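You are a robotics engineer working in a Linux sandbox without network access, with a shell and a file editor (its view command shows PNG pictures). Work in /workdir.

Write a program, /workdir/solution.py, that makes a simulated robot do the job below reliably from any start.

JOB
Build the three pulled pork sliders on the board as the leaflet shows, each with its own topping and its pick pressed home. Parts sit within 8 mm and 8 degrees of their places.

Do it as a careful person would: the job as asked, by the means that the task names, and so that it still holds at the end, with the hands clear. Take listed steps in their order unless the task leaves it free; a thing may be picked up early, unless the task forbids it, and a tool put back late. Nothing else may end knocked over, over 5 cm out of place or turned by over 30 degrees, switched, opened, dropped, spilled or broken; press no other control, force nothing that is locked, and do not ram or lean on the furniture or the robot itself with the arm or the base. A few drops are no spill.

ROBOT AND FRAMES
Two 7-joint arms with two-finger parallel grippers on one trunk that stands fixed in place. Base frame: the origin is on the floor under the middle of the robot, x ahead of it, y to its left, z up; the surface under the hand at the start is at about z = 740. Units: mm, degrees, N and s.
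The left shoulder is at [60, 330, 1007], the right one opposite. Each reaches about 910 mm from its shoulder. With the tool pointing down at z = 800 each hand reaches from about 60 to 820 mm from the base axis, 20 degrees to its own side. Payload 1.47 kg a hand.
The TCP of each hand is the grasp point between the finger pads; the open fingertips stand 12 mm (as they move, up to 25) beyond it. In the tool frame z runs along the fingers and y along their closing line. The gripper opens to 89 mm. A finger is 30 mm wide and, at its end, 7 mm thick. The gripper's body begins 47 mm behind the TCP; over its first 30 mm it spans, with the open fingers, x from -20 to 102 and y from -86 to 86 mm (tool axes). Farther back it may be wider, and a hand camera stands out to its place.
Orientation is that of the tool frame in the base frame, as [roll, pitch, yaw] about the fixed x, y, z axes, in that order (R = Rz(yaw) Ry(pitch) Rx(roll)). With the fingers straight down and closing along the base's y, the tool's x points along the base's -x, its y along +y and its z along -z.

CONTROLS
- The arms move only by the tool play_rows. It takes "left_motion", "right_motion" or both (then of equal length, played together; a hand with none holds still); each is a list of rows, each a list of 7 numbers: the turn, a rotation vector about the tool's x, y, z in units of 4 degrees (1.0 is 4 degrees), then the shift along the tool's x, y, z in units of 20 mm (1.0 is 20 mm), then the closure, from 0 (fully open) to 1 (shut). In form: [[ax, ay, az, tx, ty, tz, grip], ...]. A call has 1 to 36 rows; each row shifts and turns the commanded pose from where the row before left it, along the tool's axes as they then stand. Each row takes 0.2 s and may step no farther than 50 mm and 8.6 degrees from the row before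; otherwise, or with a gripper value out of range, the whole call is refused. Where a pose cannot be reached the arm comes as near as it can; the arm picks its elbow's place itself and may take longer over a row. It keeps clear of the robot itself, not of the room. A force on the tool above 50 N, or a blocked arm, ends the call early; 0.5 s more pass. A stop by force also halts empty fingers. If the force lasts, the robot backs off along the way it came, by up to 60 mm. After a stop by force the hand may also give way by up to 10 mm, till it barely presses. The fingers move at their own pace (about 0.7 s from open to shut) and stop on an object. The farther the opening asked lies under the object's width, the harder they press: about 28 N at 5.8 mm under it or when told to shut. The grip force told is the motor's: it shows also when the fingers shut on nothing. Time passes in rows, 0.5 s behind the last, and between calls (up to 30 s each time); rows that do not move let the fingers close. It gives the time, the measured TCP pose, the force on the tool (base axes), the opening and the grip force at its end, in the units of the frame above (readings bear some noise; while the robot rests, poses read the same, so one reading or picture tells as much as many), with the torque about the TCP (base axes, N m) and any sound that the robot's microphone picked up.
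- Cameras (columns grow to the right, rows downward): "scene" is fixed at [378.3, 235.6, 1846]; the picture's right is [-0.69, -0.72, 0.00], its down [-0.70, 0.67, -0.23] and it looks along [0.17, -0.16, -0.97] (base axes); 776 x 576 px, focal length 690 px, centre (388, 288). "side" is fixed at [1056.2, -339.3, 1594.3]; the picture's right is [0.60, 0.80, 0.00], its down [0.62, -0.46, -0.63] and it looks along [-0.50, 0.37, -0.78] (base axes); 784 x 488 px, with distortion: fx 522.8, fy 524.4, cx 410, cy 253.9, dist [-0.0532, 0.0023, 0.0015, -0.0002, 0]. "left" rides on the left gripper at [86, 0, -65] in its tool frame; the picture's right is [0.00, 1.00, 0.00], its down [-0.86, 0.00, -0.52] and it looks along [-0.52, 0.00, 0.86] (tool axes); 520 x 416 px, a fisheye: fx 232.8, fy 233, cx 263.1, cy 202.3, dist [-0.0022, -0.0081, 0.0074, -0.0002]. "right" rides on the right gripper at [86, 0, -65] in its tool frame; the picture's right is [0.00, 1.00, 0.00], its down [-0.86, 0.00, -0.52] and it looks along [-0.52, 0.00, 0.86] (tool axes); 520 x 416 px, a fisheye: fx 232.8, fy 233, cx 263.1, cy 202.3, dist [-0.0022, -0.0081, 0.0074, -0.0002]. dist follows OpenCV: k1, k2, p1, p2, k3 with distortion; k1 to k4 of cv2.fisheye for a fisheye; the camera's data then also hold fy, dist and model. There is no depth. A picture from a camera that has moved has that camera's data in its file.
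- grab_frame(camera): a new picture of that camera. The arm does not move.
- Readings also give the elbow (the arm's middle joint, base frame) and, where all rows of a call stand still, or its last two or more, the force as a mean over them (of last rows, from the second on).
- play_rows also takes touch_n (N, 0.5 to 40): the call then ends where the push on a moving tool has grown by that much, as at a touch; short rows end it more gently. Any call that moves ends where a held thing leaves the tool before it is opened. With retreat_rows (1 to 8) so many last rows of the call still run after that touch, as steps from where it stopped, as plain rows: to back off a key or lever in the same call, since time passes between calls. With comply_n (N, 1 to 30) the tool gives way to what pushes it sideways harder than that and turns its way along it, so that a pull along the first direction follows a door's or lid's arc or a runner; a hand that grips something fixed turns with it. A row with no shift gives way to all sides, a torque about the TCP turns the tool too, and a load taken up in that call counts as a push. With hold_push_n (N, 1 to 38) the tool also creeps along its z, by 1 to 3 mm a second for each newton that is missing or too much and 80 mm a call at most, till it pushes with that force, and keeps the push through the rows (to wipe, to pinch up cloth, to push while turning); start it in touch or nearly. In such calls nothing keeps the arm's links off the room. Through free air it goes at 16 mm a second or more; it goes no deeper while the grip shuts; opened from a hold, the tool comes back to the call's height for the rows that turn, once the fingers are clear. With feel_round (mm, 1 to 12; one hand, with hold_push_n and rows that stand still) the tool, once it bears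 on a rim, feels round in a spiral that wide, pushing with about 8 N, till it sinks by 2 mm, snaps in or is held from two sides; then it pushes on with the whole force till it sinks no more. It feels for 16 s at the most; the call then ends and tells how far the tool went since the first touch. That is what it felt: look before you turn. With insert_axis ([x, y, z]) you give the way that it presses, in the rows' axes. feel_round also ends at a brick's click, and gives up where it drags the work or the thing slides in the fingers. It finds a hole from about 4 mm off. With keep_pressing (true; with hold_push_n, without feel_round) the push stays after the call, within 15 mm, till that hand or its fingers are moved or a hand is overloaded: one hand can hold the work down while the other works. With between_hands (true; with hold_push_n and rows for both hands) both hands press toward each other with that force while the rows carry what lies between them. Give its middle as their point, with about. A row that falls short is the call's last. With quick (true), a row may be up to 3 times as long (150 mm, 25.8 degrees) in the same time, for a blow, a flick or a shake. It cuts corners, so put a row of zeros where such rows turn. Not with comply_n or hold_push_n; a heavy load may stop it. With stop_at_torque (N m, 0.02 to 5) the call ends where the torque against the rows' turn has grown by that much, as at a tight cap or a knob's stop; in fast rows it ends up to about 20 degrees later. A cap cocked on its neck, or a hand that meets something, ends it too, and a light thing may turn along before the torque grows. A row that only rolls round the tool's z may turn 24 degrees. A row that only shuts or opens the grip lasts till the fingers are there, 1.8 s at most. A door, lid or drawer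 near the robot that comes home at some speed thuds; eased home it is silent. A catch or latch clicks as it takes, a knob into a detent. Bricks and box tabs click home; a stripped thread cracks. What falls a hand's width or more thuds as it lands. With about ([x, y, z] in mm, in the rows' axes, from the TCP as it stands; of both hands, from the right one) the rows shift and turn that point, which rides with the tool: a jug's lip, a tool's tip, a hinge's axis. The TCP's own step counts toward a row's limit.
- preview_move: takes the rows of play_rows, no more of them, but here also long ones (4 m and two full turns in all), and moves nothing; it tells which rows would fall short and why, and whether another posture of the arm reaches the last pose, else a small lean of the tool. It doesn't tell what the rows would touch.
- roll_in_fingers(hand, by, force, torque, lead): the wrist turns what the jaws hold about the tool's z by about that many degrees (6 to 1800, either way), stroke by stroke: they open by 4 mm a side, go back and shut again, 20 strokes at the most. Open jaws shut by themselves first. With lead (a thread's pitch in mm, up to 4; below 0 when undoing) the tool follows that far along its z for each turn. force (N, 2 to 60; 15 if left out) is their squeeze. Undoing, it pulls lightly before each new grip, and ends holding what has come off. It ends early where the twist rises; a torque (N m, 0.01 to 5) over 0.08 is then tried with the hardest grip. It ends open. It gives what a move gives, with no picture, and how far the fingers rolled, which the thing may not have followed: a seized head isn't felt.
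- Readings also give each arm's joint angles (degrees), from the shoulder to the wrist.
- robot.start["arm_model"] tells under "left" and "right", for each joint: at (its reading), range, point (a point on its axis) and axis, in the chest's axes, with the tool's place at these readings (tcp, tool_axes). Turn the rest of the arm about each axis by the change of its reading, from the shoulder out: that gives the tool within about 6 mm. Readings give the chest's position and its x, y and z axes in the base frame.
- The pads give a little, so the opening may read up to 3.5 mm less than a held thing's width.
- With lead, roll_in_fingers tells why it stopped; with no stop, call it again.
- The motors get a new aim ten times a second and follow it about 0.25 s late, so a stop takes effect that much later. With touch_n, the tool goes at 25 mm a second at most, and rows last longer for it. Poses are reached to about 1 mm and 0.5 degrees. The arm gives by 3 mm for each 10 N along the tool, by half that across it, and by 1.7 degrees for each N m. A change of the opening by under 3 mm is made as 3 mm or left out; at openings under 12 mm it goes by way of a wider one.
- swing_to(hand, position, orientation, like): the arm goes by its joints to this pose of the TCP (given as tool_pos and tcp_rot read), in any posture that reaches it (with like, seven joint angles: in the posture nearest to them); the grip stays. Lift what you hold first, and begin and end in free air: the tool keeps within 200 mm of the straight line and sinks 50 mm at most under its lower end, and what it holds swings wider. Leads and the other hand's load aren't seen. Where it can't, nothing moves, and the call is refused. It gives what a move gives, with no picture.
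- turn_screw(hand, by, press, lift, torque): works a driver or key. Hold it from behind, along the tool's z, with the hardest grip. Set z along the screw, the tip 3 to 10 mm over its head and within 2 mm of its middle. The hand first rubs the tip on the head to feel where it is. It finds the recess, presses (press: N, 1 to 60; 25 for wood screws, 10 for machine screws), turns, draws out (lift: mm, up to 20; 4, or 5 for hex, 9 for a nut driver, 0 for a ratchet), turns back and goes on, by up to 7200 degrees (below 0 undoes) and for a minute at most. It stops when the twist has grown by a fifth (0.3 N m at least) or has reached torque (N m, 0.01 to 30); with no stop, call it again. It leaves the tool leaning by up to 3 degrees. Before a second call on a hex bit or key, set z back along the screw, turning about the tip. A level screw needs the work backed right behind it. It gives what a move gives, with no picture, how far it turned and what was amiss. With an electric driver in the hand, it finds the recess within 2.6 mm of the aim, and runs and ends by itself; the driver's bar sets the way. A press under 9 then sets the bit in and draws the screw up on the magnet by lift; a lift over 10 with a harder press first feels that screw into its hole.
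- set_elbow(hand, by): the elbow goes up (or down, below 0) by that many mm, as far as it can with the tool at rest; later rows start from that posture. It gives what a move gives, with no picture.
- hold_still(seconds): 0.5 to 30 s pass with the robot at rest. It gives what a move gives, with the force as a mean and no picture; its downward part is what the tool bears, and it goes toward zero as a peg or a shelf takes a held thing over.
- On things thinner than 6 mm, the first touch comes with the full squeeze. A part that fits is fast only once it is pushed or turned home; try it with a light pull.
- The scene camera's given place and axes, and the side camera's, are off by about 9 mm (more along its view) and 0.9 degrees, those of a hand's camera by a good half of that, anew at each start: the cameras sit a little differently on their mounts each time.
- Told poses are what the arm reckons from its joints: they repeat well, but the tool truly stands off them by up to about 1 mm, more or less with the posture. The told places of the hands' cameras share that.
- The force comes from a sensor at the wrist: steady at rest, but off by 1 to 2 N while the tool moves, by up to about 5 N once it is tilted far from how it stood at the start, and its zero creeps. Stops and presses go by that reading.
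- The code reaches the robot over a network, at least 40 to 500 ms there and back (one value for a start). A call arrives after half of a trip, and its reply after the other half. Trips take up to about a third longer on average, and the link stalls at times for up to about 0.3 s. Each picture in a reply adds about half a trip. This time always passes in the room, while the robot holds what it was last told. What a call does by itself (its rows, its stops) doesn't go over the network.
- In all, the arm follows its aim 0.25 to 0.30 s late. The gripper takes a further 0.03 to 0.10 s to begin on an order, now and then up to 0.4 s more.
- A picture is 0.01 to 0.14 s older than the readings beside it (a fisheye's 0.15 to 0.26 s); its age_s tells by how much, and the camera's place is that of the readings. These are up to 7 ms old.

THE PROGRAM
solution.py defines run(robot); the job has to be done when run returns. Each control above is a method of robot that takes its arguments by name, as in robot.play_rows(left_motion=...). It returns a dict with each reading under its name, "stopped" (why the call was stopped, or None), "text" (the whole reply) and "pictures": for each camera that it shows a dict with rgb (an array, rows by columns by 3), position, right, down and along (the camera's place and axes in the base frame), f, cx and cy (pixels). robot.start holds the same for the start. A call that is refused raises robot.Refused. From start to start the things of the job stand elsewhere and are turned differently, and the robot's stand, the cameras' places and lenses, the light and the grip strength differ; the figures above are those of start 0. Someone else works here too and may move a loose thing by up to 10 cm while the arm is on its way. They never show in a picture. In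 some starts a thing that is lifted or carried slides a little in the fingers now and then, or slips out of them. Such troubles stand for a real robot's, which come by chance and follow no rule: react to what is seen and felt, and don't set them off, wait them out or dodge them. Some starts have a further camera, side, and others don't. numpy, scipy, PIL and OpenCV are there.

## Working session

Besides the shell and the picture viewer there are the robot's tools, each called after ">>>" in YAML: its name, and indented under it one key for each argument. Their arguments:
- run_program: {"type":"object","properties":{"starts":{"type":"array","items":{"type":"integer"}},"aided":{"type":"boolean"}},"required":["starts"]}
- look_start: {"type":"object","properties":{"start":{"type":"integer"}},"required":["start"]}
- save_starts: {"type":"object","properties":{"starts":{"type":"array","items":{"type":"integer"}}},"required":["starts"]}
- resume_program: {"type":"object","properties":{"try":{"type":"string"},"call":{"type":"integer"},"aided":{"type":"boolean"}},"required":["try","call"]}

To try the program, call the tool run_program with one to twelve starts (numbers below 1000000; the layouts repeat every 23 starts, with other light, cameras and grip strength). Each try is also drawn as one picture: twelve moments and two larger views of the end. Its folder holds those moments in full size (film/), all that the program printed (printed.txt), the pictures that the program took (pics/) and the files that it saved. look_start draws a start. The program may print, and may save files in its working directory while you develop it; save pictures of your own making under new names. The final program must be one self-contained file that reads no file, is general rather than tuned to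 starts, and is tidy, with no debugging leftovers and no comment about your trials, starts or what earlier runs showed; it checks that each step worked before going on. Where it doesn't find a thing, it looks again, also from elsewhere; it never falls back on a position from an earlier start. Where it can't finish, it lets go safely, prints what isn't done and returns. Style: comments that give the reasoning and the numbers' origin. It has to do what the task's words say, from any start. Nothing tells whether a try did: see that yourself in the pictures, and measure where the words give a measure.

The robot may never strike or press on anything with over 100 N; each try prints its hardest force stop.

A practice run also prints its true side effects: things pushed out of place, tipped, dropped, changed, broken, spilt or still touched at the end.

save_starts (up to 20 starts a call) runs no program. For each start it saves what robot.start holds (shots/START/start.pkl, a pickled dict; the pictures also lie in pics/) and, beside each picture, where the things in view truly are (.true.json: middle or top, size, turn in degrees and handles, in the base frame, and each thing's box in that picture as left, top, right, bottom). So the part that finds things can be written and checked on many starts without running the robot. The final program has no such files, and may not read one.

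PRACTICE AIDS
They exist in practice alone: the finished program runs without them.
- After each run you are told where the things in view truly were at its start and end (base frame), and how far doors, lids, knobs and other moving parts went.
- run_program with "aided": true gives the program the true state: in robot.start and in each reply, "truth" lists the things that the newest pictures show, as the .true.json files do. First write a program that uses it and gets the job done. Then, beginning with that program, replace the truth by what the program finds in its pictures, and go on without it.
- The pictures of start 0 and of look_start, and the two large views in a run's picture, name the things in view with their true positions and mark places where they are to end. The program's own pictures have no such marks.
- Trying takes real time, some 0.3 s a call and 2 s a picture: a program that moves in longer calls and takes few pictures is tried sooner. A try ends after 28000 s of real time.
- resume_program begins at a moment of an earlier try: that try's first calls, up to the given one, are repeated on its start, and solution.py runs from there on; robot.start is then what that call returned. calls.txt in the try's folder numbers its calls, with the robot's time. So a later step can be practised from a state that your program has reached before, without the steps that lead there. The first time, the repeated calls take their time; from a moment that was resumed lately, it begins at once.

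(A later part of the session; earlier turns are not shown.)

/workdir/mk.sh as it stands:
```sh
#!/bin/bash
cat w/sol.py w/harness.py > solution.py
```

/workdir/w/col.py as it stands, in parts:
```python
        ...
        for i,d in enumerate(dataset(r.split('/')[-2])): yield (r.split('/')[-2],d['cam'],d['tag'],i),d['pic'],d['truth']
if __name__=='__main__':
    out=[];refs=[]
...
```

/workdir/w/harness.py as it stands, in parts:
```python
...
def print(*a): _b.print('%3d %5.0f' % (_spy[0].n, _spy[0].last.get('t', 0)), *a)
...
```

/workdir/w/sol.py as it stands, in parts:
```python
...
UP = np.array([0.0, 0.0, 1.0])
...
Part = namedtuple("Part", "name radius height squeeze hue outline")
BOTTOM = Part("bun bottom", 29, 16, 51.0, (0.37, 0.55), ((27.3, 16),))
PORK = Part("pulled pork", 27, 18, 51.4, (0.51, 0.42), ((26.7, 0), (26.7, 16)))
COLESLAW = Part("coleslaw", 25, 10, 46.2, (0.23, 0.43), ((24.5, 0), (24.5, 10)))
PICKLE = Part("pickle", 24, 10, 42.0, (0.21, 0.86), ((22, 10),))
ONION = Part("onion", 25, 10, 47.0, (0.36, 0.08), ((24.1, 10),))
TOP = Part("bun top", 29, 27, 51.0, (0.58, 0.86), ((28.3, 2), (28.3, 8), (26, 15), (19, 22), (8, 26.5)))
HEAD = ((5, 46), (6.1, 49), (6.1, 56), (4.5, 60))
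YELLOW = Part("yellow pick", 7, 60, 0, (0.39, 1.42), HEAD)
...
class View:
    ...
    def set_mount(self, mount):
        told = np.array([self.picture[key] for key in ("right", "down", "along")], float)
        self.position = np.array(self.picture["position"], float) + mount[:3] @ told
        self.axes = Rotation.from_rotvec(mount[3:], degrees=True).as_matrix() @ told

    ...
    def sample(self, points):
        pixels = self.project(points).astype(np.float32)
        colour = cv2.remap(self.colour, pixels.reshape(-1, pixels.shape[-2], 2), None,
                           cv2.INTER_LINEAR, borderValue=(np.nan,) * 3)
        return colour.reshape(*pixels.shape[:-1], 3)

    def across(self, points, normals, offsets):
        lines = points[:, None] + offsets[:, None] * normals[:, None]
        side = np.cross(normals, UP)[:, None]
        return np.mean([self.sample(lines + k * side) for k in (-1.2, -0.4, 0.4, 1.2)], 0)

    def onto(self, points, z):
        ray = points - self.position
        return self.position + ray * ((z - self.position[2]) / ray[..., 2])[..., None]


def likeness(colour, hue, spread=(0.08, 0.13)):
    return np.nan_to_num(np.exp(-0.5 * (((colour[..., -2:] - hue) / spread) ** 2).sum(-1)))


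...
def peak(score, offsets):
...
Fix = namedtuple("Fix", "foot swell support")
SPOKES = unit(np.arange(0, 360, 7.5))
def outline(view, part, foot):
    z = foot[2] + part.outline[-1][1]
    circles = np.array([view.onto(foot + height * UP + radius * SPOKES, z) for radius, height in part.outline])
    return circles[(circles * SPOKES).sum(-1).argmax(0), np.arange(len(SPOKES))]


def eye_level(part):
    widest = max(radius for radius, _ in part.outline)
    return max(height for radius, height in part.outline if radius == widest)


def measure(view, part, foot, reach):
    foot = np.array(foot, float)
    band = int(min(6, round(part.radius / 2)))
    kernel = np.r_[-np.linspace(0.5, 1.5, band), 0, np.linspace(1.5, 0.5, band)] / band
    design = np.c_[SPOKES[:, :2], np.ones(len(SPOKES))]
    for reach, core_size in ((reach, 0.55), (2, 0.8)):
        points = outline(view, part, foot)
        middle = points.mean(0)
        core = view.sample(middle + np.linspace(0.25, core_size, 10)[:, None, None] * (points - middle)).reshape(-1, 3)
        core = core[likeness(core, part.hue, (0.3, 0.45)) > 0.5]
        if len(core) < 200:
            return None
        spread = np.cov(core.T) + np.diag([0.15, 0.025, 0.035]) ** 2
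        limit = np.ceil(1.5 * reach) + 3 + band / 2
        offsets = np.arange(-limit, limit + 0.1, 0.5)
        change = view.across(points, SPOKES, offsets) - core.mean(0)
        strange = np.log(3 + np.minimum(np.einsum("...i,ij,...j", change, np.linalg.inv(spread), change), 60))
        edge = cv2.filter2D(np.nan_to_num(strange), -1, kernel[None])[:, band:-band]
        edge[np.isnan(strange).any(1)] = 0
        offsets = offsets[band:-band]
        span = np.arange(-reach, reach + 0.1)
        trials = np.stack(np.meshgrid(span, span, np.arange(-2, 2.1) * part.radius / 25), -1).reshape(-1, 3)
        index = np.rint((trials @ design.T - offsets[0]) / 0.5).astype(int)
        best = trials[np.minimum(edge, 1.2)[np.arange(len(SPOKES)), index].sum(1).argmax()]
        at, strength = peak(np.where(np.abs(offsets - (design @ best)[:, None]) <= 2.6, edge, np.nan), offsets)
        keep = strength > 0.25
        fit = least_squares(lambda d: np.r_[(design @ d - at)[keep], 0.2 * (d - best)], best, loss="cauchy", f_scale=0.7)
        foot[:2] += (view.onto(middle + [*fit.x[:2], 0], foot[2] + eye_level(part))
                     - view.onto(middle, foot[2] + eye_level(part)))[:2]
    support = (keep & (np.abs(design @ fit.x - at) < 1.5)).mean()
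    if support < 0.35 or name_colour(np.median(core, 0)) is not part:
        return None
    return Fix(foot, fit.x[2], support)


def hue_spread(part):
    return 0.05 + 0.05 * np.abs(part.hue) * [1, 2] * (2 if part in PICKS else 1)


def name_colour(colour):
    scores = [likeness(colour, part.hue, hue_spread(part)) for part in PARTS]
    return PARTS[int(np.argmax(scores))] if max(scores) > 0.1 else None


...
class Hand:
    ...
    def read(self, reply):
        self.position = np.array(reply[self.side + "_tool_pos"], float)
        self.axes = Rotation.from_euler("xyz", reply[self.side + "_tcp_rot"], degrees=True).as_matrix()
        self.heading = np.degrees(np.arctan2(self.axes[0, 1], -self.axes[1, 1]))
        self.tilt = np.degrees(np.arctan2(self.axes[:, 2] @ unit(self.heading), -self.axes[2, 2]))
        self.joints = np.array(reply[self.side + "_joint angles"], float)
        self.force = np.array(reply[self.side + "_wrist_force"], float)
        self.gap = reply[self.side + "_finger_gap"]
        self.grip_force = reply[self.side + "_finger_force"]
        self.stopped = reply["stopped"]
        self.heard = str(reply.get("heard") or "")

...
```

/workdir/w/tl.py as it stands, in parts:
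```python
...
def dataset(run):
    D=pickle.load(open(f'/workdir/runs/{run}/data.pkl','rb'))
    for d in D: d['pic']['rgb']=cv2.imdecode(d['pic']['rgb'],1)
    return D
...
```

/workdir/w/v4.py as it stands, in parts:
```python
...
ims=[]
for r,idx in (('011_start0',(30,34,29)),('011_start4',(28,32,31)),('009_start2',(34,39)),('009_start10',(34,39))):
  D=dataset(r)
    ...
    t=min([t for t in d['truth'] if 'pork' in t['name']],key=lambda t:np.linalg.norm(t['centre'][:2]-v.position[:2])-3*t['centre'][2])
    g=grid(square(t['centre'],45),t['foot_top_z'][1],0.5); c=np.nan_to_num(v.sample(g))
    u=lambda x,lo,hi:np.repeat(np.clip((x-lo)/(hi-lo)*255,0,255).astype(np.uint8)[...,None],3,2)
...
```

View /workdir/w/a.png

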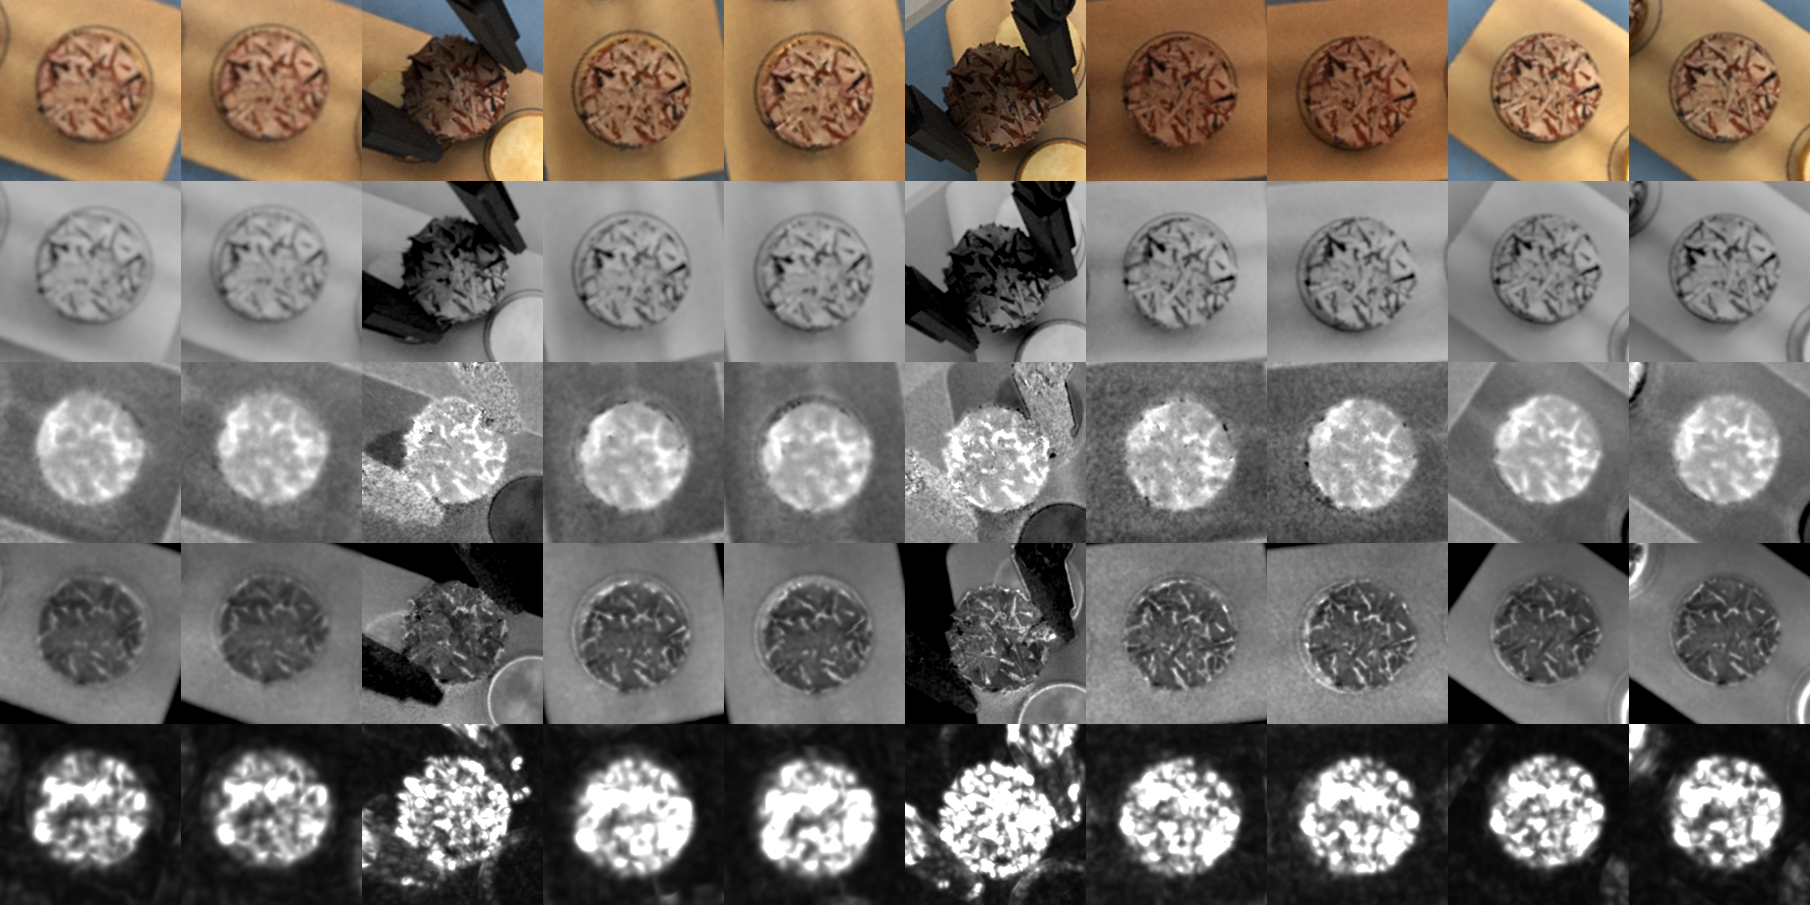

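```bash
cd /workdir; python3 - <<'EOF'
s=open('w/sol.py').read()
a=s.index('def measure(view'); b=s.index('def hue_spread')
s=s[:a]+'''def measure(view, part, foot, reach):
    foot = np.array(foot, float)
    band = int(min(5, round(part.radius / 2)))
    kernel = np.r_[-np.linspace(0.4, 1.6, band), 0, np.linspace(1.6, 0.4, band)] / band
    design = np.c_[SPOKES[:, :2], np.ones(len(SPOKES))]
    for reach, core_size in ((reach, 0.55), (2, 0.8), (1, 0.85)):
        points = outline(view, part, foot)
        middle = points.mean(0)
        core = view.sample(middle + np.linspace(0.25, core_size, 10)[:, None, None] * (points - middle)).reshape(-1, 3)
        core = core[likeness(core, part.hue, (0.3, 0.45)) > 0.5]
        if len(core) < 200:
            return None
        weight = np.linalg.inv(np.cov(core.T) + np.diag(FLOOR) ** 2)
        limit = np.ceil(1.5 * reach) + 3 + band / 2
        offsets = np.arange(-limit, limit + 0.1, 0.5)
        change = view.across(points, SPOKES, offsets) - core.mean(0)
        windows = np.lib.stride_tricks.sliding_window_view(change, 2 * band + 1, axis=1)
        outside = windows[..., band + 2:].mean(-1)
        direction = outside @ weight
        contrast = (direction * outside).sum(-1)
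        share = np.einsum("ijk,ijkl->ijl", direction, windows) / (contrast[..., None] + 1e-9)
        edge = np.nan_to_num(np.clip(share, 0, CLIP) @ kernel * contrast / (contrast + HALF))
        offsets = offsets[band:-band]
        span = np.arange(-reach, reach + 0.1)
        trials = np.stack(np.meshgrid(span, span, np.arange(-2, 2.1) * part.radius / 25), -1).reshape(-1, 3)
        index = np.rint((trials @ design.T - offsets[0]) / 0.5).astype(int)
        best = trials[edge[np.arange(len(SPOKES)), index].sum(1).argmax()]
        at, strength = peak(np.where(np.abs(offsets - (design @ best)[:, None]) <= 2.6, edge, np.nan), offsets)
        keep = strength > THR
        fit = least_squares(lambda d: np.r_[(design @ d - at)[keep], 0.2 * (d - best)], best, loss="cauchy", f_scale=0.7)
        foot[:2] += (view.onto(middle + [*fit.x[:2], 0], foot[2] + eye_level(part))
                     - view.onto(middle, foot[2] + eye_level(part)))[:2]
    support = (keep & (np.abs(design @ fit.x - at) < 1.5)).mean()
    if support < 0.35 or name_colour(np.median(core, 0)) is not part:
        return None
    return Fix(foot, fit.x[2], support)

FLOOR=[0.15, 0.025, 0.035]; CLIP=1.0; HALF=5; THR=0.2
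'''+s[b:]
open('w/solB.py','w').write(s)
EOF
cat > w/t5.py <<'EOF'
import sys; sys.path.insert(0,'/workdir/w')
from tl import dataset,sheet
import sol, importlib, pickle, os, numpy as np
from sol import *
np.set_printoptions(precision=2,suppress=True,linewidth=200)
def part_of(n,m=sol): return next((p for p in m.PARTS if n.startswith(p.name)),None)
def cases(runs):
    for r in runs:
        D=dataset(r)[:110]
        for cam in ('left','right'):
            ms=[d.get('mount') for d in D if d['cam']==cam and d.get('mount') is not None]; m=ms[-1] if ms else np.zeros(6); obs=[]
            for i,d in enumerate(D):
                if d['cam']!=cam: continue
                v=None; tcp=np.array(d['state'].get('position',d['state'].get('tool_pos')))
                for t in d['truth']:
                    p=part_of(t['name'])
                    if p is None or t['tilt']>3: continue
                    c=np.array([*t['centre'][:2],t['foot_top_z'][0]]); dd=c+[0,0,t['size'][2]]-d['pic']['position']
                    if np.hypot(*dd[:2])>-dd[2]*0.5 or (dd@d['pic']['down']>-dd[2]*.1 and abs(dd@d['pic']['right'])>12): continue
                    if any(u is not t and np.hypot(*(np.subtract(u['centre'],c)[:2]))<45 and u['centre'][2]>t['centre'][2] and u['size'][0]>20 for u in d['truth']): continue
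                    held=np.linalg.norm(tcp-t['centre'])<28
                    v=v or View(d['pic'],m); obs.append([r,i,v,t['name'],c,'held' if held else 'stack' if c[2]>750 else 'tray'])
            fit=[]
            for _,i,v,n,c,k in obs:
                p=part_of(n); f=measure(v,p,c,3) if k!='held' and p is not PORK else None
                if f and f.support>.9: e=eye_level(p)*UP; fit.append((v,v.axes@(f.foot+e-v.position),c+e))
            def res(x):
                o=[]
                for v,ray,c in fit: v.set_mount(x); o.append((v.onto(v.position+ray@v.axes,c[2])-c)[:2])
                return np.r_[np.ravel(o),(x-m)*[.2,.2,.2,2,2,2]]
            x=least_squares(res,m,loss='soft_l1').x
            for o in obs: o[2].set_mount(x); yield o
def score(mod,C,verbose=False):
    rng=np.random.default_rng(0); out={}
    for r,i,v,n,c,k in C:
        p=part_of(n,mod); f=mod.measure(v,p,c+np.r_[rng.uniform(-1,1,2)*p.radius/5,0],int(max(3,p.radius/3.5)))
        e=[np.nan]*4 if f is None else [*(v.axes[:2]@(f.foot-c)),f.swell,f.support]
        if verbose and not np.hypot(*e[:2])<2.5: print('   ',r,i,n,k,np.array(e))
        out.setdefault((p.name,k),[]).append(e)
    return {k:np.array(v) for k,v in sorted(out.items())}
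def show(*S):
    for k in S[0]:
        print('%-12s %-5s %3d'%(*k,len(S[0][k])),*['| no %d bias %4.1f sd %.2f %.2f swell %4.1f %.1f sup %.2f %.2f'%(np.isnan(s[k][:,0]).sum(),np.nanmean(s[k][:,1]),*np.nanstd(s[k][:,:2],0),np.nanmean(s[k][:,2]),np.nanstd(s[k][:,2]),np.nanmean(s[k][:,3]),np.nanmin(s[k][:,3])) for s in S])
if __name__=='__main__':
    import warnings; warnings.simplefilter('ignore')
    C=list(cases(['011_start0','011_start4','009_start2','009_start10']))
    import solB
    a=score(sol,C); b=score(solB,C,True); show(a,b)
EOF
python3 w/t5.py
```

```text
    011_start0 69 green pick stack [nan nan nan nan]
    011_start0 41 pulled pork portion stack [2.75 0.27 0.07 0.81]
    011_start4 17 bun bottom tray [2.62 0.42 1.07 1.  ]
    011_start4 43 onion slice tray [-2.69  0.06  0.76  1.  ]
    011_start4 95 onion slice tray [-2.69  0.19  0.74  1.  ]
    011_start4 84 bun bottom stack [nan nan nan nan]
    009_start2 43 pulled pork portion held [ 0.33  2.63 -1.78  0.67]
    009_start10 1 bun bottom tray [-2.83 -1.02  1.26  0.92]
    009_start10 89 purple pick tray [-2.53  0.61 -0.4   1.  ]
bun bottom   held   18 | no 0 bias -0.1 sd 0.60 0.41 swell -2.0 0.3 sup 0.89 0.56 | no 0 bias -0.1 sd 0.53 0.35 swell -1.5 0.4 sup 0.96 0.71
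bun bottom   stack  94 | no 1 bias -0.1 sd 0.32 0.28 swell -0.6 0.2 sup 1.00 0.98 | no 1 bias -0.1 sd 0.35 0.28 swell -0.6 0.2 sup 1.00 0.92
bun bottom   tray   37 | no 0 bias -0.2 sd 0.51 0.45 swell  0.1 0.4 sup 0.98 0.85 | no 0 bias -0.5 sd 1.02 0.65 swell  1.0 0.3 sup 0.98 0.77
bun top      held   15 | no 0 bias -0.6 sd 0.46 0.86 swell -1.6 0.4 sup 0.86 0.75 | no 0 bias -0.3 sd 0.36 0.93 swell -1.5 0.4 sup 0.86 0.75
bun top      stack  41 | no 0 bias  0.3 sd 0.85 0.47 swell  0.0 0.4 sup 0.93 0.60 | no 0 bias  0.0 sd 0.71 0.47 swell -0.1 0.4 sup 0.92 0.71
bun top      tray   51 | no 0 bias  0.1 sd 0.70 0.52 swell -0.4 0.4 sup 1.00 0.96 | no 0 bias -0.1 sd 0.62 0.52 swell -0.3 0.5 sup 1.00 1.00
coleslaw     held    5 | no 0 bias -0.3 sd 0.36 0.40 swell -0.3 0.2 sup 0.91 0.88 | no 0 bias -0.3 sd 0.27 0.49 swell -0.6 0.2 sup 0.95 0.92
coleslaw     stack   7 | no 0 bias  0.1 sd 0.21 0.21 swell  0.0 0.2 sup 0.99 0.96 | no 0 bias  0.3 sd 0.13 0.19 swell -0.0 0.2 sup 0.98 0.90
coleslaw     tray    8 | no 0 bias -0.0 sd 0.25 0.35 swell  0.0 0.1 sup 0.99 0.96 | no 0 bias -0.1 sd 0.27 0.37 swell -0.3 0.1 sup 0.99 0.96
green pick   stack   2 | no 1 bias  0.1 sd 0.00 0.00 swell -0.6 0.0 sup 1.00 1.00 | no 1 bias -0.1 sd 0.00 0.00 swell -0.1 0.0 sup 1.00 1.00
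green pick   tray   29 | no 0 bias  0.0 sd 0.40 0.38 swell -0.9 0.1 sup 1.00 1.00 | no 0 bias -0.0 sd 0.44 0.36 swell -0.4 0.2 sup 1.00 1.00
onion        held    5 | no 0 bias -0.3 sd 0.27 0.62 swell -0.3 0.1 sup 0.94 0.92 | no 0 bias -0.4 sd 0.27 0.65 swell -0.2 0.2 sup 0.97 0.92
onion        stack  23 | no 0 bias  0.0 sd 0.49 0.26 swell -0.3 0.2 sup 0.98 0.92 | no 0 bias  0.1 sd 0.65 0.31 swell  0.3 0.2 sup 0.96 0.81
onion        tray   11 | no 0 bias -0.4 sd 0.40 0.42 swell  0.1 0.4 sup 0.97 0.88 | no 0 bias -0.1 sd 1.24 0.40 swell  0.4 0.2 sup 1.00 0.96
pickle       held    5 | no 0 bias  0.1 sd 0.41 1.10 swell -0.6 0.8 sup 0.75 0.69 | no 0 bias  0.1 sd 0.29 0.91 swell -0.6 0.6 sup 0.78 0.73
pickle       stack  10 | no 0 bias -0.3 sd 0.25 0.43 swell  0.3 0.3 sup 0.99 0.96 | no 0 bias  0.3 sd 0.96 0.65 swell  1.2 0.2 sup 0.98 0.92
pickle       tray   11 | no 0 bias  0.0 sd 0.33 0.42 swell -0.4 0.1 sup 1.00 0.98 | no 0 bias  0.1 sd 0.36 0.35 swell -0.2 0.3 sup 0.99 0.96
pulled pork  held   18 | no 0 bias  0.5 sd 0.70 1.51 swell -1.0 0.9 sup 0.72 0.65 | no 0 bias -0.2 sd 0.38 0.94 swell -0.7 0.5 sup 0.79 0.67
pulled pork  stack  88 | no 0 bias -0.6 sd 0.58 0.83 swell  0.2 0.6 sup 0.84 0.67 | no 0 bias -0.4 sd 0.45 0.77 swell -0.1 0.4 sup 0.88 0.67
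pulled pork  tray   31 | no 0 bias  0.1 sd 0.49 0.50 swell -0.0 0.2 sup 0.95 0.81 | no 0 bias  0.1 sd 0.51 0.47 swell -0.2 0.3 sup 0.95 0.85
purple pick  stack   2 | no 0 bias  0.1 sd 0.44 0.34 swell -0.6 0.1 sup 1.00 1.00 | no 0 bias  0.2 sd 0.43 0.51 swell -0.2 0.3 sup 1.00 1.00
purple pick  tray   33 | no 0 bias  0.1 sd 0.62 0.31 swell -0.6 0.3 sup 0.99 0.81 | no 0 bias -0.0 sd 0.68 0.35 swell -0.1 0.3 sup 0.99 0.83
yellow pick  stack   2 | no 0 bias -0.9 sd 0.18 1.00 swell -0.1 0.6 sup 0.96 0.92 | no 0 bias -0.5 sd 0.05 0.52 swell  0.0 0.5 sup 1.00 1.00
yellow pick  tray   34 | no 0 bias  0.2 sd 0.41 0.38 swell -0.4 0.2 sup 1.00 1.00 | no 0 bias  0.2 sd 0.46 0.39 swell -0.3 0.3 sup 1.00 0.92
```

```bash
cd /workdir; cp w/sol.py w/solA.py; python3 - <<'EOF'
s=open('w/solB.py').read()
s=s.replace('\nFLOOR=[0.15, 0.025, 0.035]; CLIP=1.0; HALF=5; THR=0.2\n','\n').replace('FLOOR','[0.15, 0.025, 0.035]').replace('CLIP','1').replace('HALF)','5)').replace('> THR','> 0.2')
s=s.replace('(0.37, 0.55), ((27.3, 16),))','(0.37, 0.55), ((27.0, 2), (27.6, 16)))').replace('((22, 10),)','((22.5, 0), (22.5, 10))').replace('((24.1, 10),)','((24.3, 0), (24.3, 10))').replace('((24.5, 0), (24.5, 10))','((24.3, 0), (24.3, 10))')
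s=s.replace('HEAD = ((5, 46), (6.1, 49), (6.1, 56), (4.5, 60))','HEAD = ((4.8, 46), (5.9, 49), (5.9, 56), (4.3, 60))')
open('w/solB.py','w').write(s)
EOF
grep -n "BOARD_HALF" w/solB.py | head; sed -i 's/show(a,b)/show(b)/' w/t5.py; python3 w/t5.py
```

```text
13:BOARD_HALF = np.array([145.0, 58.0])
151:        for turn, (out, length) in zip(range(0, 360, 90), [BOARD_HALF, BOARD_HALF[::-1]] * 2):
    011_start0 69 green pick stack [nan nan nan nan]
    011_start0 41 pulled pork portion stack [2.75 0.27 0.07 0.81]
    011_start4 84 bun bottom stack [nan nan nan nan]
    009_start2 43 pulled pork portion held [ 0.33  2.63 -1.78  0.67]
    009_start10 89 purple pick tray [-2.52  0.61 -0.25  1.  ]
bun bottom   held   18 | no 0 bias  0.0 sd 0.53 0.39 swell -1.9 0.2 sup 0.91 0.62
bun bottom   stack  94 | no 1 bias -0.2 sd 0.48 0.37 swell -1.1 0.3 sup 0.99 0.90
bun bottom   tray   37 | no 0 bias -0.5 sd 0.69 0.57 swell  0.4 0.5 sup 0.98 0.71
bun top      held   15 | no 0 bias -0.3 sd 0.36 0.93 swell -1.5 0.4 sup 0.86 0.75
bun top      stack  41 | no 0 bias  0.0 sd 0.71 0.47 swell -0.1 0.4 sup 0.92 0.71
bun top      tray   51 | no 0 bias -0.1 sd 0.62 0.52 swell -0.3 0.5 sup 1.00 1.00
coleslaw     held    5 | no 0 bias -0.3 sd 0.27 0.48 swell -0.4 0.2 sup 0.95 0.92
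coleslaw     stack   7 | no 0 bias  0.3 sd 0.14 0.20 swell  0.2 0.3 sup 0.98 0.92
coleslaw     tray    8 | no 0 bias -0.1 sd 0.27 0.37 swell -0.1 0.1 sup 0.99 0.96
green pick   stack   2 | no 1 bias -0.1 sd 0.00 0.00 swell  0.0 0.0 sup 1.00 1.00
green pick   tray   29 | no 0 bias -0.0 sd 0.44 0.36 swell -0.3 0.2 sup 1.00 1.00
onion        held    5 | no 0 bias -0.1 sd 0.27 0.65 swell -0.6 0.3 sup 0.97 0.92
onion        stack  23 | no 0 bias -0.1 sd 0.44 0.36 swell -0.3 0.6 sup 0.95 0.79
onion        tray   11 | no 0 bias -0.2 sd 0.49 0.38 swell -0.3 0.3 sup 0.99 0.96
pickle       held    5 | no 0 bias -0.2 sd 0.43 0.79 swell -0.8 0.7 sup 0.78 0.71
pickle       stack  10 | no 0 bias  0.1 sd 0.38 0.42 swell  0.3 0.6 sup 0.97 0.88
pickle       tray   11 | no 0 bias  0.1 sd 0.53 0.49 swell -1.0 0.4 sup 1.00 0.96
pulled pork  held   18 | no 0 bias -0.2 sd 0.38 0.94 swell -0.7 0.5 sup 0.79 0.67
pulled pork  stack  88 | no 0 bias -0.4 sd 0.45 0.77 swell -0.1 0.4 sup 0.88 0.67
pulled pork  tray   31 | no 0 bias  0.1 sd 0.51 0.47 swell -0.2 0.3 sup 0.95 0.85
purple pick  stack   2 | no 0 bias  0.2 sd 0.45 0.52 swell -0.1 0.3 sup 1.00 1.00
purple pick  tray   33 | no 0 bias -0.0 sd 0.68 0.34 swell  0.0 0.3 sup 0.99 0.83
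yellow pick  stack   2 | no 0 bias -0.5 sd 0.04 0.48 swell  0.2 0.5 sup 1.00 1.00
yellow pick  tray   34 | no 0 bias  0.2 sd 0.47 0.39 swell -0.2 0.3 sup 1.00 0.92
```

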